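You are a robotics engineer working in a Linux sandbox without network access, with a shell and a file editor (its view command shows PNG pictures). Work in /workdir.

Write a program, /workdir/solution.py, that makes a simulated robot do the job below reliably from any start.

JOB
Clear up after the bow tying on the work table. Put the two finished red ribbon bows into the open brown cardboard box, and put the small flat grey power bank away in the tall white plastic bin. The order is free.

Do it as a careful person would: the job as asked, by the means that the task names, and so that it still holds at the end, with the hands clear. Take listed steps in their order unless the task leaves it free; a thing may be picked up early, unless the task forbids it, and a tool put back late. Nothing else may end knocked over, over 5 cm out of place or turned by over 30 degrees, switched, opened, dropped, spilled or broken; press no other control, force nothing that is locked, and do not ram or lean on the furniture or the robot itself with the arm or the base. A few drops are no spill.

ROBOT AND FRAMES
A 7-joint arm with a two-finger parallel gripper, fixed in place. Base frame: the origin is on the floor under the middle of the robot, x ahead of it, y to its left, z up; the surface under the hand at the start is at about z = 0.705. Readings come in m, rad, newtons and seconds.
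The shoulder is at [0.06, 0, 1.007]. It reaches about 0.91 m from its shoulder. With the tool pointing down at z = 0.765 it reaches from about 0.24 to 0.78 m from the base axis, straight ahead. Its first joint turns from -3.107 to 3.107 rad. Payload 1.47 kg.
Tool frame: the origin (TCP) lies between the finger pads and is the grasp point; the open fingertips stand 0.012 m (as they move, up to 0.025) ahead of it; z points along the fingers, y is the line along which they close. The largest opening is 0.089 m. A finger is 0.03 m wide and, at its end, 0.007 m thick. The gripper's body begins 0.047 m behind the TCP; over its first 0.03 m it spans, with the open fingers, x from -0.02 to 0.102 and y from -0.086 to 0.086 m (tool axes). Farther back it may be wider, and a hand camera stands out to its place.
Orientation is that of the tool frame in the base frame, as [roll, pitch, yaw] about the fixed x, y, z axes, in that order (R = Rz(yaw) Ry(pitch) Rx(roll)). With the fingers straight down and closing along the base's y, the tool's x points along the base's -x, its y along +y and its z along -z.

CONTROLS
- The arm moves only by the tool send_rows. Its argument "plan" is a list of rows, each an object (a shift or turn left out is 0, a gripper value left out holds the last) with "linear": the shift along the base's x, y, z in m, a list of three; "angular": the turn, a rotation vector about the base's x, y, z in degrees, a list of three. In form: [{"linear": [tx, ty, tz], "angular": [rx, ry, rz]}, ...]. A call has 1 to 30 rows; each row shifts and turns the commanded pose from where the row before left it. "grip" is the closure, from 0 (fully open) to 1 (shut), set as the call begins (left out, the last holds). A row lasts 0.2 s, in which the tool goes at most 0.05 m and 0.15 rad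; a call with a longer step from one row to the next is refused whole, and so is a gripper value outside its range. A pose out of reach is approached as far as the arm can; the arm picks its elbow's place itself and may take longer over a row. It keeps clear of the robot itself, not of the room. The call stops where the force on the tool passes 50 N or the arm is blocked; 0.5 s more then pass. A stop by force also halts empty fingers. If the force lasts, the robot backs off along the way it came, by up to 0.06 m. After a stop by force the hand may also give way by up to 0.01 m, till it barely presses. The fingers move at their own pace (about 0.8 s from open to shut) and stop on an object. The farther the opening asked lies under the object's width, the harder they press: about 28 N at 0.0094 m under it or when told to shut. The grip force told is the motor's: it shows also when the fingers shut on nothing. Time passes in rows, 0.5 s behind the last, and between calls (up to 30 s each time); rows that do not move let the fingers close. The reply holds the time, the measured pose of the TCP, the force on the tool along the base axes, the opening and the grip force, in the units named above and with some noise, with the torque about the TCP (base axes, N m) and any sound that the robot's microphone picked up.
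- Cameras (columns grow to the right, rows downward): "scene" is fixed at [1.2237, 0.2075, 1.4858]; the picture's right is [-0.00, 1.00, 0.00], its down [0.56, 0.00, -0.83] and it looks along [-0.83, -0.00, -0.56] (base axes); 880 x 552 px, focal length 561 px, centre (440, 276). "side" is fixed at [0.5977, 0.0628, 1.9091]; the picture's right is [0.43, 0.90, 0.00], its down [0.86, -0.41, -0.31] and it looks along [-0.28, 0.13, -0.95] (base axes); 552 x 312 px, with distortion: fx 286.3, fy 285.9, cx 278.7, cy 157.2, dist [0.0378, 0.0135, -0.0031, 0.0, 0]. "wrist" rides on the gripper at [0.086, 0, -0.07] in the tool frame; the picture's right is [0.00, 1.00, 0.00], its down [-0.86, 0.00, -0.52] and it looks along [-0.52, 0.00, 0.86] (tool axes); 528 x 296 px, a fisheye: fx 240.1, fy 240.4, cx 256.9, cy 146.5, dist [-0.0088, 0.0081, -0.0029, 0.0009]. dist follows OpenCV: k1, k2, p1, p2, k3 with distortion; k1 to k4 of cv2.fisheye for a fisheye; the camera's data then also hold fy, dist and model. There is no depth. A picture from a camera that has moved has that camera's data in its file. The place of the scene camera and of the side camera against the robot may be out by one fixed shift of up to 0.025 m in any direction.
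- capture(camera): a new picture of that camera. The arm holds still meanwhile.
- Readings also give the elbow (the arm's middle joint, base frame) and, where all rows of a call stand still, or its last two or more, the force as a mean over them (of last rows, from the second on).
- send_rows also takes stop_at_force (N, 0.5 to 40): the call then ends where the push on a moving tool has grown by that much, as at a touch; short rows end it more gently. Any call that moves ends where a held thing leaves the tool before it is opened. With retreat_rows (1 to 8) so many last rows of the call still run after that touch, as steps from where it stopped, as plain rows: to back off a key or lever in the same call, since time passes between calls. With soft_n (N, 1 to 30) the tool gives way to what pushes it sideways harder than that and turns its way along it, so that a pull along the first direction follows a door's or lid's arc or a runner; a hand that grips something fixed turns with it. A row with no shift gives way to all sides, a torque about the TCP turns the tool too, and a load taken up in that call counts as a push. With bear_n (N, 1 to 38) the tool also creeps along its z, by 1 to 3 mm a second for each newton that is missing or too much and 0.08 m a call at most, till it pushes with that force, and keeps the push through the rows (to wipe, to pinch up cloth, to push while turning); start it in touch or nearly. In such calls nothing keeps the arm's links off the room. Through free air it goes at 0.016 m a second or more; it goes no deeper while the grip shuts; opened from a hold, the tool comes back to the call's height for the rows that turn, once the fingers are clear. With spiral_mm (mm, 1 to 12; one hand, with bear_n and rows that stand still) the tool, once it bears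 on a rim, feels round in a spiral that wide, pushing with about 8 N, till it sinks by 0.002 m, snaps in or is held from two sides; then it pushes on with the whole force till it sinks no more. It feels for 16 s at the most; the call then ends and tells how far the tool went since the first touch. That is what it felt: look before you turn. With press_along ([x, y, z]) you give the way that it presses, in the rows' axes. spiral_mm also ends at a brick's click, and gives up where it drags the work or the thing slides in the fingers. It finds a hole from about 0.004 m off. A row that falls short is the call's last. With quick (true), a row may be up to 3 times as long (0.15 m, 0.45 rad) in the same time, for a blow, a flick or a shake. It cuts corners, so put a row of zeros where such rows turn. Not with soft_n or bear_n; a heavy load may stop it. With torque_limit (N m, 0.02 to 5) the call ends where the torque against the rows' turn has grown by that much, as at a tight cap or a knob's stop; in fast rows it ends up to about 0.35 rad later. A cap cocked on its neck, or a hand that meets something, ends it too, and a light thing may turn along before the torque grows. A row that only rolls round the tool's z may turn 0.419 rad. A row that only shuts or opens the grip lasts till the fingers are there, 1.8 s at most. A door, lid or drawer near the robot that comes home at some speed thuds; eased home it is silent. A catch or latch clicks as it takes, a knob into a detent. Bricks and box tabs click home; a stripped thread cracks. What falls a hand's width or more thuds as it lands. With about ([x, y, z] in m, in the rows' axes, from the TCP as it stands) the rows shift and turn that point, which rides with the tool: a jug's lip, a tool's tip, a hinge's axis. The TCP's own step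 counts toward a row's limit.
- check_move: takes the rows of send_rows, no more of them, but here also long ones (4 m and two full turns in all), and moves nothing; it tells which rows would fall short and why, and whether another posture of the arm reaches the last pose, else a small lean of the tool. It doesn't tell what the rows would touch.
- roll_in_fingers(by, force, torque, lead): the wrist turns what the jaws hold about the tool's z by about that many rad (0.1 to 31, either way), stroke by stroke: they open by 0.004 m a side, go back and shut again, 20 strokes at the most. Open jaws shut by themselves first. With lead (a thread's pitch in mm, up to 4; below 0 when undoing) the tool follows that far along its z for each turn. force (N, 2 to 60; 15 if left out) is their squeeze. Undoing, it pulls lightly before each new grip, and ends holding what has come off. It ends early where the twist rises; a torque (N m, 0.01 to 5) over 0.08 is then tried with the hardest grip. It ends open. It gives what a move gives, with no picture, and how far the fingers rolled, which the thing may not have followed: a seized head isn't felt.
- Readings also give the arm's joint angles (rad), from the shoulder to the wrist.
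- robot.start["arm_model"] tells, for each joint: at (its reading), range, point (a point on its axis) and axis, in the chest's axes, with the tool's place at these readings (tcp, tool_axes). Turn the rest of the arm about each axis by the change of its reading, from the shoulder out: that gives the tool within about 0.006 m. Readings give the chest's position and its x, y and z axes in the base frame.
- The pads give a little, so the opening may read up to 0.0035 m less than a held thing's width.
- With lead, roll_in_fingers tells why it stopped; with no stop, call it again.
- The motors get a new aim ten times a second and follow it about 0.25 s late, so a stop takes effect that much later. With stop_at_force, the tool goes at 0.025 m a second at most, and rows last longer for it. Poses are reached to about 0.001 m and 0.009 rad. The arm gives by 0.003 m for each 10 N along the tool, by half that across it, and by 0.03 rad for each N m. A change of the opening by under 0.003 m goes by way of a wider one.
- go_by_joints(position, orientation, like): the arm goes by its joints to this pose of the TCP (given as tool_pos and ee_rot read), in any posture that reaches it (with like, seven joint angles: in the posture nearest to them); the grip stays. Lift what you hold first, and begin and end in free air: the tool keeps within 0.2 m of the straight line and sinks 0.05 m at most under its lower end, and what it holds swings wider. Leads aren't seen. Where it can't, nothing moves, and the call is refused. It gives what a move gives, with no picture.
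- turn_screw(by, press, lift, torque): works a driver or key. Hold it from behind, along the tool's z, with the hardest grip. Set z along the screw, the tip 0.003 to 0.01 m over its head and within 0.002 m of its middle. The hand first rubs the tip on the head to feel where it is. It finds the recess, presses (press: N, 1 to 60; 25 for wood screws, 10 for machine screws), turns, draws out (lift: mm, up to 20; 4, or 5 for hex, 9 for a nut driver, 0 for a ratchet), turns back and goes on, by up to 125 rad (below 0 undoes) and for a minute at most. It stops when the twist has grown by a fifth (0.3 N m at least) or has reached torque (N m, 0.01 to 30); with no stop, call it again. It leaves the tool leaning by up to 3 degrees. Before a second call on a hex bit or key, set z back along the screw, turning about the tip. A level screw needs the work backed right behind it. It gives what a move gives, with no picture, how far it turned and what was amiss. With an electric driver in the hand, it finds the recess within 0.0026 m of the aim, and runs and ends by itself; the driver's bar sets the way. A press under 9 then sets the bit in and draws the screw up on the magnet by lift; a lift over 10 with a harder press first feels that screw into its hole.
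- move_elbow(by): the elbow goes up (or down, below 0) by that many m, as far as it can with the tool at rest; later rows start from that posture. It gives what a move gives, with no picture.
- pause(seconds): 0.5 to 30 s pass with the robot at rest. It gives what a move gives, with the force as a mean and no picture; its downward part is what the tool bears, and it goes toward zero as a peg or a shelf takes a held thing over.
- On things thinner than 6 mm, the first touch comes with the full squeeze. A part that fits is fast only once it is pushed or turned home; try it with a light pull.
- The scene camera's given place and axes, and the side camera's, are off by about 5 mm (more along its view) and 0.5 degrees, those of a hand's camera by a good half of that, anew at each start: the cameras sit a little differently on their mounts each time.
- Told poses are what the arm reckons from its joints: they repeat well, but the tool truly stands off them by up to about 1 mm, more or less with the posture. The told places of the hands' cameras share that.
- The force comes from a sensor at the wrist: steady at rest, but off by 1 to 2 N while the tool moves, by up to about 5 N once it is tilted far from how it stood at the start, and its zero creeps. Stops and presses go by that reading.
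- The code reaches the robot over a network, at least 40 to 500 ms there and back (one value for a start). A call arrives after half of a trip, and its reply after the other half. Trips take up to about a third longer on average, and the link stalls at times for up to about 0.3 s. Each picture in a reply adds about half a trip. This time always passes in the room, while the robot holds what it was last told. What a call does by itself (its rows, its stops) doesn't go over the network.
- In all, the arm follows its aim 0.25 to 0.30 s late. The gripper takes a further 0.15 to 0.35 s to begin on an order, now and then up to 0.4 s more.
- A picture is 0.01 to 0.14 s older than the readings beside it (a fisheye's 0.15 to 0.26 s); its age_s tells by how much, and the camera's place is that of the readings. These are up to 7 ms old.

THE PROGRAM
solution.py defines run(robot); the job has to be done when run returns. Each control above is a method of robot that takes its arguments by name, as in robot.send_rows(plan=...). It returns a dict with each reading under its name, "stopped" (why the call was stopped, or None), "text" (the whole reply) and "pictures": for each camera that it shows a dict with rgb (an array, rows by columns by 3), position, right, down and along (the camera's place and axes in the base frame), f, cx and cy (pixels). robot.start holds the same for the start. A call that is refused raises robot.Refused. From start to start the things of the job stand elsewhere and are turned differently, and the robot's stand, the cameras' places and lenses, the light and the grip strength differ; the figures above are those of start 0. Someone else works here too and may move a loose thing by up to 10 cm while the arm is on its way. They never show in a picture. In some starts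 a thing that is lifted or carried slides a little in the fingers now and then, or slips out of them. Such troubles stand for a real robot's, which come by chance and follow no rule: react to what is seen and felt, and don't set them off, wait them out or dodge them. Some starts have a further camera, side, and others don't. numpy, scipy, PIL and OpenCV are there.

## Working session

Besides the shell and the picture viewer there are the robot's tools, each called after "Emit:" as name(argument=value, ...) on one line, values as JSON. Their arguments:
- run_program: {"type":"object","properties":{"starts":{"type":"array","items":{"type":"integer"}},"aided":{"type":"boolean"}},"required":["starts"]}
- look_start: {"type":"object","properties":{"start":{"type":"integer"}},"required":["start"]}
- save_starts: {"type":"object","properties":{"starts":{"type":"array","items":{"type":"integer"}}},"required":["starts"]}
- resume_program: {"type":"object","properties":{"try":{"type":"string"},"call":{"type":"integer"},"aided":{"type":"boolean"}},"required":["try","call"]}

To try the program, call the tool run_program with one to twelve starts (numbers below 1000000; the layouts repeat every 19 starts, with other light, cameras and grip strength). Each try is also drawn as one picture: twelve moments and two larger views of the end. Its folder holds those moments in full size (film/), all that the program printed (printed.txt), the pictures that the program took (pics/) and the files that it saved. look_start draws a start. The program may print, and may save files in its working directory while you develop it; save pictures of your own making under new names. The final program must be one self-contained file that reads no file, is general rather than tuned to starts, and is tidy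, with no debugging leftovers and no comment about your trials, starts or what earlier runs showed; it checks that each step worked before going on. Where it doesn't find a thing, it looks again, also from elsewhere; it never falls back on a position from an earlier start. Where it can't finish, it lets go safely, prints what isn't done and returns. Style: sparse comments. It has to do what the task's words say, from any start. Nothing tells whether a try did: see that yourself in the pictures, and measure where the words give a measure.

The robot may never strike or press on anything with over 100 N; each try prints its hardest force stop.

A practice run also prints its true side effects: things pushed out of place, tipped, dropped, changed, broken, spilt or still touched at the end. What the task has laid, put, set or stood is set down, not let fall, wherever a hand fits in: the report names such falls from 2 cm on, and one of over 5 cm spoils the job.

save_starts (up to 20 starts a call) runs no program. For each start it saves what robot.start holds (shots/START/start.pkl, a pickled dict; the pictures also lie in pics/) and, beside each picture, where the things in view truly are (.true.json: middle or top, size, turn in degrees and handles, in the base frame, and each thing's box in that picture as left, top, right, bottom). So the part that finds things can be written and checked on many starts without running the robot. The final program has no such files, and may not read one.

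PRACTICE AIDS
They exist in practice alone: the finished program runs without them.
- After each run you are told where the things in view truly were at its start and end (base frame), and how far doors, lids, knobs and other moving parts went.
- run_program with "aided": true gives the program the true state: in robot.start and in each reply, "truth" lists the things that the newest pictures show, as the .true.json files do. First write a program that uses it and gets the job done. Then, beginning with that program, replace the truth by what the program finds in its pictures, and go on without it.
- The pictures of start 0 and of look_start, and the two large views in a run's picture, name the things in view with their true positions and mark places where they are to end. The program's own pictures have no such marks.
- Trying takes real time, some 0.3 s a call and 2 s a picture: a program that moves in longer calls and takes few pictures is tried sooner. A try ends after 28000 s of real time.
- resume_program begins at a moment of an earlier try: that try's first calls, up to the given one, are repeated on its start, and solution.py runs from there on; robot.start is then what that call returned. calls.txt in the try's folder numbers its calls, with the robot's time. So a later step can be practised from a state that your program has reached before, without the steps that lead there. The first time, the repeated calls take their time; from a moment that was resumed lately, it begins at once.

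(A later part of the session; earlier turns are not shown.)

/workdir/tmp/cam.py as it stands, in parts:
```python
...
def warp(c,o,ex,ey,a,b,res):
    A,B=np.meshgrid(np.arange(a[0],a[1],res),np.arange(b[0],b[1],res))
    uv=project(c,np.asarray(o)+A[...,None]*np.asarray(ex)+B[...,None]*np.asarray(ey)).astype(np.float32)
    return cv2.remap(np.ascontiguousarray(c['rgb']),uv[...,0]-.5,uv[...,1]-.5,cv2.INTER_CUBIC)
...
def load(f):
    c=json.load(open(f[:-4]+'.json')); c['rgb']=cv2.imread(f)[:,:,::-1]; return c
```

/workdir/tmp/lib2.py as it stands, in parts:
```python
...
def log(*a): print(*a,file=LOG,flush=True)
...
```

```bash
cd /workdir; cat > tmp/data.py <<'E'
import pickle,json,numpy as np
def start(i):
    s=pickle.load(open(f'/workdir/shots/{i}/start.pkl','rb')); T={}
    for c in s['pictures']:
        for t in json.load(open(f'/workdir/shots/{i}/pics/000_{c}.true.json'))['things']:
            T.setdefault(t['name'],{})[tuple(t['centre'])]=t
    T={k:list(v.values()) for k,v in T.items()}
    p=np.array(T['grey power bank'][0]['centre'])
    T['ribbon bow']=[dict(centre=(p+[.286,-.133,-.002]).tolist(),yaw=96),dict(centre=(p+[.299,-.04,-.002]).tolist(),yaw=-94)]
    return s,T
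E
cat > tmp/stats.py <<'E'
import sys; sys.path.insert(0,'tmp')
from cam import *; from data import *
for cam in ['wrist']:
  print('i   table(L,a,b) | relative to table: bank, tray, bin, box, floor, scale, lit table')
  for i in range(40):
    s,T=start(i); c=s['pictures'][cam]; p=np.array(T['grey power bank'][0]['centre'])
    def col(P,r=.012):
        im=warp(c,P,[1,0,0],[0,1,0],(-r,r),(-r,r),.002).reshape(-1,3).astype(float).mean(0)+4
        l=np.log(im); return np.array([l.mean(),l[0]-l[1],l[2]-l[1]])
    t=col(p+[.07,-.03,-.01])
    o=[col(p+[0,0,.01]),col(p+[.3,.08,0]),col(np.array(T['white plastic bin'][0]['centre'])+[0,0,0]),col(np.array(T['small packing box'][0]['centre'])+[0,0,.04]),col(p+[-.15,.05,0]),col(p+[.3,.27,0]),col(p+[.5,.1,0])]
    print('%2d %3d %5.2f %5.2f |'%(i,np.exp(t[0]),t[1],t[2]),' | '.join('%4.1f %4.2f %5.2f'%tuple(x-t) if x[0]>2 else '      -        ' for x in o),len(s['pictures']))
E
python3 tmp/stats.py
```

```text
i   table(L,a,b) | relative to table: bank, tray, bin, box, floor, scale, lit table
 0 122 -0.23  0.02 | -0.1 0.27  0.02 |  0.4 0.20 -0.03 | -0.7 0.26 -0.04 | -1.0 0.61 -0.51 |       -         | -0.9 0.33 -0.17 |  0.6 0.07  0.00 3
 1 130 -0.26  0.03 | -0.1 0.25  0.03 |  0.5 0.21 -0.03 | -0.7 0.22  0.03 | -0.9 0.57 -0.42 | -0.3 0.29 -0.03 | -0.6 0.29 -0.10 |  0.6 0.08 -0.03 3
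 2 120 -0.23 -0.01 | -0.1 0.26  0.02 |  0.3 0.22 -0.04 |  0.2 0.23  0.02 | -1.0 0.61 -0.49 |       -         | -0.6 0.32 -0.14 | -1.2 0.15  0.00 3
 3 126 -0.20 -0.02 | -0.1 0.26  0.02 |  0.5 0.21 -0.02 | -0.6 0.21  0.01 | -1.2 0.70 -0.71 | -0.3 0.28 -0.05 | -0.6 0.29 -0.13 |  0.6 0.06  0.01 3
 4 111 -0.20 -0.04 | -0.2 0.27  0.01 |  0.3 0.20 -0.01 |  0.2 0.22  0.03 | -0.7 0.57 -0.43 | -0.7 0.33 -0.07 | -0.6 0.35 -0.18 |  0.7 -0.00  0.03 3
 5 170 -0.26  0.05 | -0.1 0.22  0.03 |  0.3 0.19 -0.04 | -0.2 0.28 -0.08 | -1.1 0.58 -0.50 | -0.1 0.25 -0.03 | -0.3 0.27 -0.07 |  0.4 0.19 -0.05 3
 6 107 -0.20  0.03 | -0.1 0.26  0.01 |  0.5 0.20 -0.01 | -0.7 0.26 -0.05 | -0.9 0.58 -0.46 | -0.0 0.29 -0.04 | -0.2 0.30 -0.07 |  0.6 0.05 -0.01 3
 7 120 -0.23  0.02 | -0.1 0.29 -0.01 |  0.3 0.20  0.00 | -0.4 0.27 -0.05 | -1.0 0.60 -0.47 |       -         | -0.8 0.34 -0.22 |  0.5 0.03  0.01 3
 8 133 -0.20  0.01 | -0.1 0.25  0.03 |  0.5 0.22 -0.02 | -0.5 0.23 -0.02 | -1.1 0.69 -0.64 | -0.1 0.30 -0.05 | -0.8 0.34 -0.20 |  0.6 0.07 -0.02 3
 9 134 -0.23  0.01 | -0.2 0.25  0.04 |  0.4 0.21 -0.04 | -0.9 0.23 -0.03 | -1.2 0.62 -0.45 | -0.1 0.31 -0.04 | -0.4 0.23 -0.01 |  0.6 0.05 -0.01 3
10 116 -0.23  0.03 | -0.1 0.27  0.03 |  0.4 0.22 -0.04 |  0.1 0.23  0.04 | -1.0 0.60 -0.47 |       -         | -0.7 0.29 -0.10 |  0.6 0.08 -0.01 3
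11 152 -0.19  0.00 | -0.1 0.24  0.03 |  0.4 0.19 -0.03 | -0.6 0.22 -0.01 | -1.0 0.59 -0.46 |       -         | -0.5 0.29 -0.10 |  0.5 0.19 -0.00 3
12 116 -0.30  0.08 | -0.1 0.25  0.03 |  0.5 0.24 -0.06 |  0.5 0.18  0.07 | -0.9 0.57 -0.41 | -0.1 0.28 -0.02 | -0.5 0.29 -0.09 |  0.6 0.12 -0.05 3
13 143 -0.26  0.02 | -0.1 0.26  0.02 |  0.4 0.19 -0.00 | -0.7 0.26 -0.07 | -1.2 0.62 -0.51 | -0.2 0.31 -0.05 | -0.4 0.25 -0.06 |  0.5 0.05 -0.00 3
14 110 -0.23  0.03 | -0.1 0.27  0.04 |  0.4 0.20 -0.03 |  0.4 0.20  0.09 | -0.8 0.61 -0.51 | -1.1 0.31 -0.04 | -0.8 0.35 -0.21 |  0.7 0.02 -0.01 3
15 110 -0.21  0.00 | -0.1 0.26  0.02 |  0.3 0.21 -0.03 | -0.7 0.20  0.05 | -0.9 0.61 -0.50 |       -         | -0.7 0.34 -0.18 |  0.6 0.02  0.01 3
16 124 -0.27  0.03 | -0.1 0.24  0.04 |  0.5 0.19 -0.00 | -0.6 0.20  0.00 | -1.3 0.64 -0.60 | -0.1 0.33 -0.07 | -0.6 0.26 -0.09 |  0.6 0.10  0.01 3
17 110 -0.23  0.03 | -0.1 0.26  0.03 |  0.5 0.21 -0.04 |  0.1 0.20  0.05 | -0.7 0.56 -0.43 | -0.1 0.29 -0.01 | -0.9 0.34 -0.19 |  0.7 0.05 -0.02 3
18 141 -0.22 -0.00 | -0.0 0.25  0.03 |  0.5 0.20 -0.02 | -0.3 0.18  0.05 | -1.0 0.58 -0.46 |       -         | -0.7 0.29 -0.12 |  0.6 0.20  0.00 3
19 152 -0.32  0.07 | -0.0 0.23  0.05 |  0.4 0.24 -0.06 | -0.7 0.21  0.01 | -0.9 0.59 -0.47 | -1.3 0.29 -0.03 | -0.5 0.28 -0.10 |  0.5 0.22 -0.07 3
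20 141 -0.25  0.04 | -0.1 0.25  0.02 |  0.5 0.20 -0.03 | -0.1 0.31 -0.07 | -1.1 0.61 -0.48 | -0.1 0.27  0.00 | -0.7 0.32 -0.16 |  0.6 0.16 -0.04 3
21 159 -0.22 -0.01 | -0.1 0.23  0.03 |  0.4 0.21 -0.05 | -0.2 0.23 -0.01 | -1.0 0.57 -0.45 | -0.2 0.26 -0.01 | -0.8 0.28 -0.13 |  0.5 0.22  0.01 3
22 131 -0.27  0.02 | -0.2 0.26  0.01 |  0.4 0.19 -0.01 |  0.0 0.24 -0.03 | -1.2 0.67 -0.62 | -1.2 0.30 -0.06 | -0.8 0.32 -0.17 |  0.6 0.12  0.02 3
23 120 -0.24  0.04 | -0.2 0.28  0.00 |  0.4 0.18 -0.01 |  0.0 0.24 -0.02 | -0.6 0.56 -0.42 | -1.0 0.33 -0.07 | -0.9 0.38 -0.26 | -1.4 0.29 -0.10 3
24 145 -0.24  0.04 | -0.2 0.25  0.04 |  0.3 0.21 -0.05 | -0.6 0.24  0.01 | -1.0 0.61 -0.49 |       -         | -1.0 0.36 -0.21 |  0.5 0.12 -0.04 3
25 112 -0.24 -0.01 |  0.0 0.25  0.03 |  0.4 0.21 -0.03 |  0.7 0.21  0.04 | -0.8 0.62 -0.51 |       -         | -0.5 0.33 -0.17 |  0.3 0.02  0.00 3
26 154 -0.25  0.03 | -0.1 0.25  0.03 |  0.4 0.22 -0.05 | -0.9 0.24 -0.04 | -1.2 0.58 -0.44 |       -         | -0.9 0.31 -0.16 |  0.5 0.19 -0.03 3
27 151 -0.22  0.06 | -0.1 0.23  0.05 |  0.4 0.23 -0.06 | -0.5 0.20  0.04 | -1.1 0.67 -0.56 |       -         | -0.9 0.32 -0.17 |  0.5 0.22 -0.06 3
28 130 -0.21  0.03 | -0.1 0.26  0.03 |  0.3 0.22 -0.05 | -0.9 0.26 -0.04 | -1.2 0.65 -0.54 |       -         | -1.0 0.35 -0.21 |  0.5 0.05 -0.02 3
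29 118 -0.25  0.04 | -0.1 0.27  0.03 |  0.4 0.22 -0.03 | -0.5 0.23  0.00 | -1.2 0.64 -0.56 |       -         | -0.5 0.30 -0.10 |  0.6 0.10 -0.03 3
30 113 -0.26  0.04 | -0.1 0.25  0.03 |  0.3 0.22 -0.04 |  0.6 0.22  0.04 | -0.7 0.60 -0.46 |       -         | -0.5 0.34 -0.17 |  0.6 0.01 -0.02 3
31 123 -0.26  0.01 | -0.2 0.26  0.02 |  0.5 0.22 -0.04 |  0.2 0.21  0.03 | -0.7 0.56 -0.42 | -0.2 0.29 -0.00 | -0.9 0.37 -0.24 | -0.9 0.04 -0.01 3
32 148 -0.24  0.04 | -0.0 0.24  0.04 |  0.5 0.22 -0.04 | -0.6 0.22 -0.03 | -1.3 0.64 -0.57 |       -         | -0.6 0.30 -0.14 |  0.5 0.21 -0.04 3
33 126 -0.26 -0.00 | -0.2 0.29 -0.01 |  0.4 0.18  0.01 | -0.7 0.30 -0.09 | -1.1 0.64 -0.55 |       -         | -0.9 0.37 -0.20 |  0.6 0.07  0.01 3
34 120 -0.21  0.02 | -0.1 0.25  0.02 |  0.5 0.21 -0.04 | -0.7 0.23  0.01 | -1.0 0.59 -0.50 | -0.1 0.29 -0.03 | -0.6 0.28 -0.10 |  0.7 0.07 -0.01 3
35 160 -0.26  0.04 | -0.1 0.24  0.04 |  0.5 0.22 -0.05 | -0.7 0.22 -0.03 | -1.4 0.61 -0.58 | -0.1 0.27 -0.02 | -0.7 0.30 -0.15 |  0.5 0.25 -0.04 3
36 157 -0.19 -0.01 | -0.0 0.25  0.02 |  0.5 0.19  0.00 | -0.0 0.23 -0.00 | -0.7 0.56 -0.42 |       -         | -0.7 0.30 -0.14 |  0.5 0.19  0.01 3
37 134 -0.23  0.01 | -0.1 0.26  0.02 |  0.3 0.21 -0.03 |  0.4 0.19  0.04 | -0.7 0.58 -0.45 |       -         | -0.9 0.38 -0.25 |  0.6 0.05 -0.01 3
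38  93 -0.17 -0.05 |  0.1 0.25  0.03 |  0.3 0.15  0.01 |  0.6 0.17  0.07 | -0.7 0.62 -0.51 |  0.2 0.28  0.00 | -1.0 0.35 -0.26 |  0.6 -0.06  0.05 3
39  92 -0.26  0.01 | -0.1 0.26  0.03 |  0.4 0.20 -0.03 |  0.8 0.20  0.05 | -0.7 0.59 -0.47 |  0.1 0.30 -0.02 | -0.9 0.37 -0.25 |  0.5 0.01 -0.00 3
```

```bash
cd /workdir; mkdir -p src; cat > src/p1.py <<'E'
"""Puts the two ribbon bows into the cardboard box and the power bank into the tall bin.

The hand only fits into the bin when it holds the power bank by its thickness, so the bank is
first stood on end, taken again from above, and then lowered until it rests in the bin.

A tool pose is (x, y, z, heading, pitch): the heading is the direction of the tool's x axis,
and the pitch swings the fingers from straight down toward it. Angles are in degrees.
"""
import itertools
from collections import namedtuple

import cv2
import numpy as np
from scipy import ndimage
from scipy.spatial.transform import Rotation

TABLE = 0.705
FLOOR = TABLE + 0.004  # inside the tray, the box or the bin
CLUTTER = 0.05  # height assumed for whatever is not bare table
UP = np.array([0.0, 0.0, 1.0])

SHOULDER = np.array([0.06, 0.0, 1.007])
UPPER_ARM, FOREARM, FOREARM_SKEW = 0.2977, 0.3511, np.radians(12.75)
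WRIST_BACK, WRIST_OFFSET = 0.247, 0.076
FULL_OPENING = 0.0887

BANK_LENGTH, BANK_WIDTH, BANK_THICKNESS = 0.112, 0.056, 0.020
BIN_GRIP_PITCH = 15.0
BOW_GRIP = 0.0105
BOW_COUNT = 2

# (azimuth, radius, height) of the tool; the later ones are for looking again
VIEWPOINTS = [(5, 0.38, 1.20), (58, 0.50, 1.18), (-35, 0.42, 1.20), (30, 0.58, 1.15),
              (85, 0.42, 1.20), (35, 0.30, 1.20)]


class Retry(Exception):
    """A step did not work out; look again and start it anew."""


def unit(v):
    return v / (np.linalg.norm(v, axis=-1, keepdims=True) + 1e-12)


def wrap(angle, period=360.0):
    return (angle + period / 2) % period - period / 2


def spin(angle):
    a = np.radians(angle)
    c, s, o = np.cos(a), np.sin(a), np.zeros_like(a)
    return np.stack([np.stack([c, -s, o], -1), np.stack([s, c, o], -1),
                     np.stack([o, o, o + 1], -1)], -2)


def carry(points, origin, rotation):
    return origin[..., None, :] + points @ np.swapaxes(rotation, -1, -2)


def combinations(*values):
    return np.stack(np.meshgrid(*values, indexing="ij"), -1).reshape(-1, len(values)).astype(float)


def polar(point):
    d = np.asarray(point)[..., :2] - SHOULDER[:2]
    return np.degrees(np.arctan2(d[..., 1], d[..., 0])), np.linalg.norm(d, axis=-1)


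def from_polar(azimuth, radius):
    a = np.radians(azimuth)
    return SHOULDER[:2] + np.stack([radius * np.cos(a), radius * np.sin(a)], -1)


# ---------------------------------------------------------------- the arm's geometry

def tool_axes(pose):
    h, p = np.radians(pose[..., 3]), np.radians(pose[..., 4])
    x = np.stack([np.cos(h) * np.cos(p), np.sin(h) * np.cos(p), np.sin(p)], -1)
    z = np.stack([np.cos(h) * np.sin(p), np.sin(h) * np.sin(p), -np.cos(p)], -1)
    return np.stack([x, np.cross(z, x), z], -1)


def raised(pose, by):
    return pose + np.array([0, 0, by, 0, 0])


def unwound(pose):
    """The same pose, with the heading that lies within the last joint's range."""
    pose = np.array(pose, float)
    azimuth = polar(pose)[0]
    pose[..., 3] = azimuth + wrap(pose[..., 3] - azimuth)
    return pose


def fingertip(opening):
    return np.sqrt(0.055 ** 2 - (opening / 2 - 0.0088) ** 2) - 0.030


def knuckle(opening):
    return 0.0512 + 0.39 * opening


def hand_balls(opening):
    """Spheres (x, y, z, radius) in the tool frame: the fingers, and the rest of the hand."""
    side, tip = opening / 2, fingertip(opening)
    fingers, body = [], []
    for s in (-1, 1):
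        for x in (-0.011, 0.011):
            fingers += [(x, s * (side + 0.004), tip - 0.005, 0.005),
                        (x, s * (side + 0.008), -0.010, 0.008)]
        body += [(0, s * (knuckle(opening) - 0.007), -0.052 - 0.15 * opening, 0.008),
                 (0, s * (side + 0.018), -0.036, 0.012),
                 (0, s * 0.026, -0.070, 0.026), (0, s * 0.018, -0.110, 0.033),
                 (0, s * 0.010, -0.145, 0.037), (0, s * 0.042, -0.170, 0.012),
                 (-0.048, s * 0.011, -0.091, 0.009), (-0.048, s * 0.011, -0.124, 0.009)]
    body += [(0.090, 0, -0.089, 0.019), (0.060, 0, -0.118, 0.008)]
    body += [(0, 0, z, 0.039) for z in (-0.180, -0.205, -0.230, -0.255)]
    return np.array(fingers), np.array(body)


Posture = namedtuple("Posture", "balls radii stretch bend roll")


def posture(pose):
    """The elbow-up posture: spheres round wrist and forearm, and how strained it is."""
    axes = tool_axes(pose)
    ahead = axes[..., 2]
    back = pose[..., :3] - WRIST_BACK * ahead
    wrist = back - WRIST_OFFSET * unit((back - SHOULDER) * [1, 1, 0])
    for _ in range(8):
        d = wrist - SHOULDER
        out, stretch = unit(d * [1, 1, 0]), np.linalg.norm(d, axis=-1)
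        cosine = (FOREARM ** 2 + stretch ** 2 - UPPER_ARM ** 2) / (2 * FOREARM * stretch)
        slope = np.arcsin(d[..., 2] / stretch) - np.arccos(np.clip(cosine, -1, 1)) - FOREARM_SKEW
        fore = out * np.cos(slope)[..., None] + UP * np.sin(slope)[..., None]
        along = np.sum(fore * ahead, -1)
        offset = unit(fore - along[..., None] * ahead)
        wrist = 0.3 * wrist + 0.7 * (back - WRIST_OFFSET * offset)
    across = np.cross(offset, ahead)
    balls = [wrist + 0.04 * across, wrist - 0.04 * across, wrist + 0.04 * offset]
    balls += [wrist - k * fore for k in (0, 0.06, 0.12, 0.19, 0.27)]
    radii = np.array([0.04, 0.04, 0.04, 0.04, 0.042, 0.045, 0.05, 0.06])
    plain = polar(pose)[0] - pose[..., 3]
    roll = -np.degrees(np.arctan2(np.sum(offset * axes[..., 1], -1),
                                  np.sum(offset * axes[..., 0], -1)))
    return Posture(np.stack(balls, -2), radii, np.linalg.norm(wrist - SHOULDER, axis=-1),
                   np.degrees(np.arccos(np.clip(along, -1, 1))), plain + wrap(roll - plain))


def excess(value, limit, scale):
    return (np.maximum(value - limit, 0) / scale) ** 2


def strain(pose):
    """0 for an easy pose, about 1 near a limit of the arm, and large beyond it."""
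    p = posture(pose)
    return (excess(p.stretch, 0.625, 0.015) + 100 * (p.stretch > 0.645)
            + excess(-p.stretch, -0.26, 0.04) + excess(-p.bend, -30, 25)
            + excess(np.abs(p.roll), 135, 15))


def between(a, b, t):
    """Poses from a to b, going round the arm's base rather than across it."""
    t = np.asarray(t)[:, None]
    poses = a + (b - a) * t
    ends = np.array([polar(a), polar(b)])
    poses[:, :2] = from_polar(*(ends[0] + (ends[1] - ends[0]) * t).T)
    return poses


def travel_lengths(poses):
    """Distance covered along the poses, a turn counting as the shift that takes as long."""
    d = np.diff(poses, axis=0)
    steps = np.maximum(np.linalg.norm(d[:, :3], axis=1), np.linalg.norm(d[:, 3:], axis=1) / 170)
    return np.r_[0, np.cumsum(steps)]


def densify(waypoints, step=0.01):
    poses = [waypoints[0][None]]
    for a, b in zip(waypoints, waypoints[1:]):
        length = travel_lengths(between(a, b, np.linspace(0, 1, 9)))[-1]
        poses.append(between(a, b, np.linspace(0, 1, int(length / step) + 2)[1:]))
    return np.concatenate(poses)

E
cat > src/p2.py <<'E'

# ---------------------------------------------------------------- seeing

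def soft(x, scale):
    return 0.5 + 0.5 * np.tanh(x / scale)


# Colours are (log brightness, log red/green, log blue/green), the last two less the table's.
def teal(c):
    return soft(0.11 - c[..., 1], 0.04) * soft(0.16 - np.abs(c[..., 2]), 0.04)


def grey(c):
    return soft(0.125 - np.abs(c[..., 1] - 0.255), 0.04) * soft(0.14 - np.abs(c[..., 2]), 0.04)


def brown(c):
    return soft(c[..., 1] - 0.38, 0.06) * soft(-0.24 - c[..., 2], 0.08)


def red(c):
    return soft(c[..., 1] + 1.2 * np.minimum(c[..., 2], 0) - 0.5, 0.1)


def log_colours(rgb):
    log = np.log(cv2.GaussianBlur(rgb.astype(np.float32), (0, 0), 0.9) + 5)
    return np.dstack([log.mean(2), log[..., 0] - log[..., 1], log[..., 2] - log[..., 1]])


def table_tint(rgb):
    c = log_colours(rgb).reshape(-1, 3)
    c = c[c[:, 0] > np.median(c[:, 0])]
    c = c[c[:, 1] < np.percentile(c[:, 1], 5) + 0.07]
    return np.median(c, 0) * np.float32([0, 1, 1])


class View:
    """A picture of the wrist camera, with the hand and what it holds masked out."""

    def __init__(self, camera, tint, hidden=()):
        self.camera = camera
        self.position = np.asarray(camera["position"], float)
        self.axes = np.array([camera["right"], camera["down"], camera["along"]], float).T
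        colours = log_colours(camera["rgb"]) - tint
        rows, columns = np.indices(colours.shape[:2])
        blind = np.hypot(columns - camera["cx"], rows - camera["cy"]) > 1.08 * camera["f"]
        blind = blind.astype(np.uint8)
        for points in hidden:
            cv2.fillConvexPoly(blind, cv2.convexHull(self.project(points).astype(np.int32)), 1)
        blind = cv2.dilate(blind, np.ones((9, 9), np.uint8))
        self.data = np.dstack([colours, 1 - blind]).astype(np.float32)

    def project(self, points):
        camera, k = self.camera, self.camera["dist"]
        p = ((points - self.position) @ self.axes).astype(np.float32)
        r = np.hypot(p[..., 0], p[..., 1]) + 1e-9
        t = np.minimum(np.arctan2(r, p[..., 2]), 1.5)
        t2 = t * t
        scale = t * (1 + t2 * (k[0] + t2 * (k[1] + t2 * (k[2] + t2 * k[3])))) / r
        return np.stack([camera["cx"] - 0.5 + camera["f"] * scale * p[..., 0],
                         camera["cy"] - 0.5 + camera["fy"] * scale * p[..., 1]], -1)

    def sample(self, points):
        """Colours at a two-dimensional array of points, and whether each is in view."""
        values = cv2.remap(self.data, self.project(points).astype(np.float32), None,
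                           cv2.INTER_LINEAR)
        return values[..., :3], values[..., 3] > 0.99


def hand_outlines(opening):
    """Point sets in the tool frame whose hulls cover the hand as its camera sees it."""
    side, tip = opening / 2, fingertip(opening)
    parts = [[(side, tip), (side + 0.007, tip), (side + 0.014, tip - 0.02),
              (side + 0.016, -0.035), (side - 0.001, -0.035)],
             [(side - 0.003, -0.024), (side + 0.02, -0.022), (knuckle(opening), -0.055),
              (knuckle(opening), -0.075), (0.010, -0.06)]]
    hulls = [np.array([(x, s * y, z) for x in (-0.016, 0.016) for y, z in part])
             for s in (-1, 1) for part in parts]
    return hulls + [combinations([0.02], np.linspace(-0.05, 0.05, 5), [-0.047, -0.09])]


def plane(centre, half_x, half_y, step, yaw=0.0):
    xs, ys = (np.arange(-round(h / step), round(h / step) + 1) * step for h in (half_x, half_y))
    points = combinations(xs, ys, [0]) @ spin(yaw).T + centre
    return points.reshape(len(xs), len(ys), 3)


def colour_map(views, colour, points, unseen=0.0):
    total, count = 0.0, 0
    for view in views:
        values, seen = view.sample(points)
        total, count = total + colour(values) * seen, count + seen
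    return np.where(count > 0, total / np.maximum(count, 1), unseen).astype(np.float32)


class Shape:
    """An upright, possibly tapered block, with sample points along its edges."""

    def __init__(self, top, foot, height, colour, corner=0.0, fillet=0.0, lip=0.0, hollow=False):
        self.top, self.foot, self.height = np.array(top) / 2, np.array(foot) / 2, height
        self.colour, self.corner, self.lip, self.hollow = colour, corner, lip, hollow
        self.corners = np.concatenate([combinations([-x, x], [-y, y], [z]) for (x, y), z in
                                       ((self.top, height / 2), (self.foot, -height / 2))])
        self.inside = combinations(*(np.array([-0.5, 0, 0.5]) * h for h in self.top), [height / 2])
        edges = []
        for quarter in range(4):
            out, along, _ = spin(90.0 * quarter).round().T
            i, j = quarter % 2, 1 - quarter % 2
            wall = unit(out - UP * (self.top[i] - self.foot[i]) / height)
            rings = [(self.top, 1, bool(lip)), (self.foot, -1, False)]
            if lip:
                rings.append((self.top - lip, 1, True))
            for half, sign, always in rings:
                middle = out * (half[i] - fillet) + sign * UP * (height / 2 - fillet)
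                reach = along * (half[j] - corner)
                edges.append((middle - reach, middle + reach, wall, sign * UP, fillet, always))
            foot, top = (np.r_[(out + along)[:2] * (half - corner), z] for half, z in
                         ((self.foot, fillet - height / 2), (self.top - lip, height / 2 - fillet)))
            edges.append((foot, top, wall, along, corner, False))
        samples = []
        for index, (a, b, face, other, radius, always) in enumerate(edges):
            length = np.linalg.norm(b - a)
            count = int(np.clip(length / max(self.top.max(), height / 2) * 5, 2, 10))
            samples += [(a + (b - a) * (k + 0.5) / count, unit(b - a), face, other, radius,
                         always, length / count, index) for k in range(count)]
        (self.points, self.tangents, self.faces, self.other_faces, self.radii, self.always,
         self.lengths, self.edge) = map(np.array, zip(*samples))


BOX = Shape((0.22, 0.15), (0.22, 0.15), 0.08, brown, hollow=True)
BIN = Shape((0.303, 0.189), (0.261, 0.144), 0.27, grey, corner=0.025, lip=0.01, hollow=True)
FLAT, ON_EDGE, ON_END = (
    Shape(size[:2], size[:2], size[2], grey, corner=0.005, fillet=0.004)
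    for size in ((BANK_LENGTH, BANK_WIDTH, BANK_THICKNESS),
                 (BANK_LENGTH, BANK_THICKNESS, BANK_WIDTH),
                 (BANK_WIDTH, BANK_THICKNESS, BANK_LENGTH)))

Thing = namedtuple("Thing", "shape centre yaw score")


def match(views, shape, centres, rotations, probe):
    """How well the shape's outline fits the views, for each of many poses (0 to 1)."""
    edge_sum = edge_seen = edge_all = fill_sum = fill_seen = 0.0
    for view in views:
        eye = np.einsum("ni,nij->nj", view.position - centres, rotations)
        ray = eye[:, None] - shape.points
        distance = np.linalg.norm(ray, axis=-1, keepdims=True)
        outline = ((np.sum(ray * shape.faces, -1) > 0) ^ (np.sum(ray * shape.other_faces, -1) > 0))
        normal = np.cross(shape.tangents, ray / distance)
        weight = (outline | shape.always) * shape.lengths * np.linalg.norm(normal, axis=-1)
        outward = np.where(shape.always[:, None], shape.faces, shape.faces + shape.other_faces)
        normal = unit(normal * np.sign(np.sum(normal * outward, -1, keepdims=True)))
        points = shape.points + normal * shape.radii[:, None]
        reach = normal * np.maximum(probe, 1.5 * distance / view.camera["f"])
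        inner, inner_seen = view.sample(carry(points - reach, centres, rotations))
        outer, outer_seen = view.sample(carry(points + reach, centres, rotations))
        contrast = np.linalg.norm((inner - outer) * np.float32([0.5, 1, 1]), axis=-1)
        seen = weight * (inner_seen & outer_seen)
        edge_sum += np.sum(seen * shape.colour(inner) * contrast / (contrast + 0.08), 1)
        edge_seen, edge_all = edge_seen + seen.sum(1), np.maximum(edge_all, weight.sum(1))
        values, seen = view.sample(carry(shape.inside, centres, rotations))
        fill_sum, fill_seen = fill_sum + np.sum(shape.colour(values) * seen, 1), fill_seen + seen.sum(1)
    fill = (fill_sum + 0.5) / (fill_seen + 0.5)
    return fill * edge_sum / np.maximum(edge_seen, 0.45 * edge_all + 1e-9)


def climb(score, start, turn_arm, probes):
    """Pattern search over shifts and a last parameter, a turn, with ever finer probes."""
    best = np.array(start, float)
    offsets = combinations(*[[0, -1, 1]] * len(best))
    for probe in probes:
        step = np.r_[[probe] * (len(best) - 1), np.degrees(probe / turn_arm)] * 0.6
        for _ in range(8):
            trials = best + offsets * step
            scores = score(trials, probe)
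            index = np.argmax(scores - 2e-3 * np.abs(offsets).sum(1))
            best = trials[index]
            if index == 0:
                break
    return best, float(scores[index])


def refine(views, thing, coarsest=0.006):
    shape, z = thing.shape, thing.centre[2]

    def score(p, probe):
        return match(views, shape, np.c_[p[:, :2], np.full(len(p), z)], spin(p[:, 2]), probe)

    probes = [p for p in (0.012, 0.006, 0.003, 0.0015, 0.0008) if p <= coarsest]
    best, value = climb(score, [*thing.centre[:2], thing.yaw], shape.top[0], probes)
    return Thing(shape, np.r_[best[:2], z], best[2], value)


def search(views, shape, middle, half, allowed, support=TABLE):
    """The best fitting places of a shape within a square, best first."""
    step = min(0.018, shape.top[1] * 0.45 + 0.002)
    centres = plane(np.r_[middle[:2], support + shape.height / 2], half, half, step)
    likely = colour_map(views, shape.colour, centres + UP * shape.height / 2, unseen=0.6) > 0.4
    seen = sum(view.sample(centres)[1] for view in views) > 0
    centres = centres[likely & seen & allowed(centres)]
    turns = np.arange(0, 180, min(15, np.degrees(1.3 * step / shape.top[0])))
    if len(centres) == 0:
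        return []
    scores = np.array([match(views, shape, centres, spin(np.full(len(centres), yaw)), 0.75 * step)
                       for yaw in turns])
    best, yaws, found = scores.max(0), turns[scores.argmax(0)], []
    while len(found) < 8 and best.max() > 0.1:
        k = best.argmax()
        found.append(refine(views, Thing(shape, centres[k], yaws[k], 0.0), 0.75 * step))
        best[np.linalg.norm(centres - centres[k], axis=1) < 1.9 * step] = 0
    return sorted(found, key=lambda thing: -thing.score)


def shift(a, b):
    """How far a thing has moved between two sightings, at its ends."""
    arm = 0.04 if a.shape is None else a.shape.top[0]
    return np.linalg.norm(a.centre - b.centre) + arm * abs(np.radians(wrap(a.yaw - b.yaw, 180)))


def local(thing, points):
    return (points - thing.centre) @ spin(thing.yaw)


def covers(thing, points, margin=0.0):
    return np.all(np.abs(local(thing, points)[..., :2]) < thing.shape.top + margin, axis=-1)


def bow_pattern(yaw, step):
    """Weights for a bow whose loops lie along yaw and whose tails lie to the left of that."""
    u, v, _ = np.moveaxis(plane(np.zeros(3), 0.058, 0.058, step) @ spin(yaw), -1, 0)
    r, u = np.hypot(u, v), np.abs(u)
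    loops = soft(0.038 - u, 0.004) * np.exp(-(v / 0.006) ** 2)
    beside = (u > 0.019) * (u < 0.052) * np.exp(-((np.abs(v) - 0.016) / 0.004) ** 2)
    beyond = np.exp(-((u - 0.050) / 0.004) ** 2) * (np.abs(v) < 0.016)
    tails = (r > 0.012) * (r < 0.055) * (v > u)
    parts = ((loops, 1.0), (beside, -0.7), (beyond, -0.3), (tails, 0.6))
    return sum(weight * part / part.sum() for part, weight in parts).astype(np.float32)


def bows_near(views, middle, half, step, height=FLOOR + 0.009):
    """Bows within a square, best first; a bow's centre is its knot."""
    points = plane(np.r_[middle[:2], height], half + 0.06, half + 0.06, step)
    redness = colour_map(views, red, points)
    turns = np.arange(0, 360, 4.0)
    scores = np.array([cv2.filter2D(redness, -1, bow_pattern(yaw, step),
                                    borderType=cv2.BORDER_CONSTANT) for yaw in turns])
    best, yaws, found = scores.max(0), turns[scores.argmax(0)], []
    best[np.abs(points[..., :2] - middle[:2]).max(-1) > half] = 0
    while best.max() > 0.7:
        k = np.unravel_index(best.argmax(), best.shape)
        found.append(Thing(None, points[k], yaws[k], float(best[k])))
        best[np.linalg.norm(points - points[k], axis=-1) < 0.065] = 0
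    return found


class Ground:
    """The table as seen from above: where it is, and how far each spot is from any clutter."""

    STEP = 0.004

    def __init__(self, views):
        self.views = views
        self.points = plane(np.r_[SHOULDER[0] + 0.45, SHOULDER[1], TABLE], 0.55, 1.0, self.STEP)
        bare = np.max([colour_map([view], teal, self.points) for view in views], 0) > 0.5
        self.bare = ndimage.binary_opening(ndimage.binary_closing(bare), iterations=2)
        self.table = np.zeros(bare.shape, np.uint8)
        labels, _ = ndimage.label(self.bare)
        sizes = np.bincount(labels.ravel())
        cells = np.argwhere(self.bare & (sizes[labels] > 300))[:, ::-1].astype(np.int32)
        if len(cells):
            cv2.fillConvexPoly(self.table, cv2.convexHull(cells), 1)
        self.room = ndimage.distance_transform_edt(self.bare) * self.STEP

    def at(self, layer, points):
        index = np.round((points[..., :2] - self.points[0, 0, :2]) / self.STEP).astype(int)
        index = np.clip(index, 0, np.array(layer.shape) - 1)
        return layer[index[..., 0], index[..., 1]]

    def on_table(self, points):
        return (self.at(self.table, points) > 0) & (polar(points)[1] < 0.92)

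    def leave_out(self, thing):
        bare = self.bare | covers(thing, self.points, 0.02)
        self.room = ndimage.distance_transform_edt(bare) * self.STEP

    def bows(self):
        points = self.points + UP * 0.013
        mask = ndimage.binary_closing(colour_map(self.views, red, points) > 0.4, iterations=2)
        labels, count = ndimage.label(mask, np.ones((3, 3)))
        found = []
        for label in range(1, count + 1):
            blob = points[labels == label]
            middle = (blob.min(0) + blob.max(0)) / 2
            # the bundle of loose ribbon is far larger than two bows
            if 0.0006 < len(blob) * self.STEP ** 2 < 0.009 and self.on_table(middle):
                found += bows_near(self.views, middle, np.ptp(blob, axis=0).max() / 2, 0.002)
        bows = []
        for bow in sorted(found, key=lambda b: -b.score):
            if all(np.linalg.norm(bow.centre - other.centre) > 0.06 for other in bows):
                bows.append(bow)
        return bows

E
cat > tmp/t1.py <<'E'
import sys,time; sys.path.insert(0,'tmp')
from data import *
exec(open('src/p1.py').read()+open('src/p2.py').read())
def mkview(s,tint=None):
    c=s['pictures']['wrist']; R=Rotation.from_euler('xyz',s['ee_rot']).as_matrix()
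    return View(c,table_tint(c['rgb']) if tint is None else tint,[carry(h,np.array(s['tool_pos']),R) for h in hand_outlines(s['width'])])
def err(t,T,off=0): return '%.2f e%4.0f %3.0f'%(t.score,1e3*np.linalg.norm(t.centre[:2]-T['centre'][:2]),wrap(t.yaw-T['yaw']-off,180))
def rival(f,T): 
    r=[t.score for t in f if np.linalg.norm(t.centre[:2]-T['centre'][:2])>.03]; return ' r%.2f'%(r[0] if r else 0)
if __name__=='__main__':
  for i in range(int(sys.argv[1]),int(sys.argv[2])):
    s,T=start(i); t0=time.time(); v=mkview(s); g=Ground([v]); o=[]
    for shape,n,off in ((BOX,'small packing box',90),(BIN,'white plastic bin',0),(FLAT,'grey power bank',0)):
        f=search([v],shape,np.array([.5,.2]),.75,g.on_table)
        o.append(err(f[0],T[n][0],off)+rival(f,T[n][0]) if f else 'none')
    b=g.bows()
    o.append(' '.join(min((err(x,t,90) for t in T['ribbon bow']),key=lambda s:float(s[6:10])) for x in b))
    print(i,np.round(table_tint(s['pictures']['wrist']['rgb'])[1:],2),' | '.join(o),'%.1fs'%(time.time()-t0))
E
python3 tmp/t1.py 0 20
```

```text
0 [-0.21  0.02] 0.48 e   7   1 r0.45 | 0.55 e   6  -1 r0.32 | 0.68 e   2   0 r0.61 |  1.1s
1 [-0.24  0.04] 0.38 e   6  -0 r0.38 | 0.63 e   6   0 r0.37 | 0.65 e   3   0 r0.64 |  1.2s
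2 [-0.21 -0.  ] 0.47 e  64  85 r0.47 | 0.58 e   5   0 r0.44 | 0.66 e   3   0 r0.61 |  1.2s
3 [-0.19 -0.02] 0.40 e   6  -2 r0.34 | 0.62 e   3  -0 r0.38 | 0.65 e   4   1 r0.59 |  1.2s
4 [-0.18 -0.04] 0.44 e   4  -1 r0.24 | 0.61 e   2  -0 r0.36 | 0.66 e   2   0 r0.62 | 1.24 e   3  88 1.10 e   6  86 1.4s
5 [-0.26  0.05] 0.56 e   5   1 r0.39 | 0.60 e   4   1 r0.49 | 0.67 e 272   5 r0.67 | 1.18 e  34  -6 1.16 e   1  88 0.81 e  35 -34 1.6s
6 [-0.18  0.02] 0.45 e  10   1 r0.39 | 0.52 e   5  -0 r0.37 | 0.67 e 269   4 r0.67 |  1.4s
7 [-0.22  0.02] 0.53 e   2  -1 r0.41 | 0.59 e  12  -1 r0.42 | 0.70 e   6   0 r0.61 |  1.4s
8 [-0.19  0.01] 0.58 e   5   1 r0.34 | 0.47 e  14 -11 r0.37 | 0.67 e   6   0 r0.65 |  1.1s
9 [-0.21  0.  ] 0.31 e  11   0 r0.21 | 0.64 e   2   1 r0.34 | 0.65 e   4  -1 r0.59 |  1.3s
10 [-0.21  0.03] 0.49 e   5  -0 r0.29 | 0.53 e  13   7 r0.46 | 0.71 e   2   0 r0.60 |  1.3s
11 [-0.19  0.01] 0.61 e  48  87 r0.61 | 0.60 e  11   0 r0.39 | 0.66 e   9   0 r0.58 | 1.24 e   7 -90 1.24 e   7  88 1.4s
12 [-0.29  0.09] 0.39 e  46  90 r0.39 | 0.58 e  11  -2 r0.31 | 0.67 e   3   0 r0.55 |  1.2s
13 [-0.24  0.02] 0.43 e  13   0 r0.40 | 0.60 e   7   1 r0.42 | 0.65 e   3   0 r0.61 |  1.3s
14 [-0.21  0.03] 0.46 e   9   0 r0.34 | 0.62 e  13  -0 r0.32 | 0.67 e   8   0 r0.61 | 1.26 e   8  88 1.22 e   4  86 1.3s
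15 [-0.19  0.01] 0.63 e   4   0 r0.59 | 0.27 e1176 -75 r0.27 | 0.69 e   3   0 r0.59 |  1.1s
16 [-0.27  0.04] 0.40 e  11   1 r0.34 | 0.55 e   6   0 r0.28 | 0.66 e   4   0 r0.62 |  1.3s
17 [-0.23  0.06] 0.68 e   6  -0 r0.26 | 0.60 e   6  -1 r0.32 | 0.68 e   2   0 r0.58 |  1.0s
18 [-0.21  0.01] 0.36 e  12   0 r0.35 | 0.62 e   2   0 r0.42 | 0.68 e   6   0 r0.59 |  1.4s
19 [-0.31  0.08] 0.40 e   8   1 r0.40 | 0.57 e   6  -1 r0.34 | 0.66 e   2   0 r0.52 |  1.3s
```

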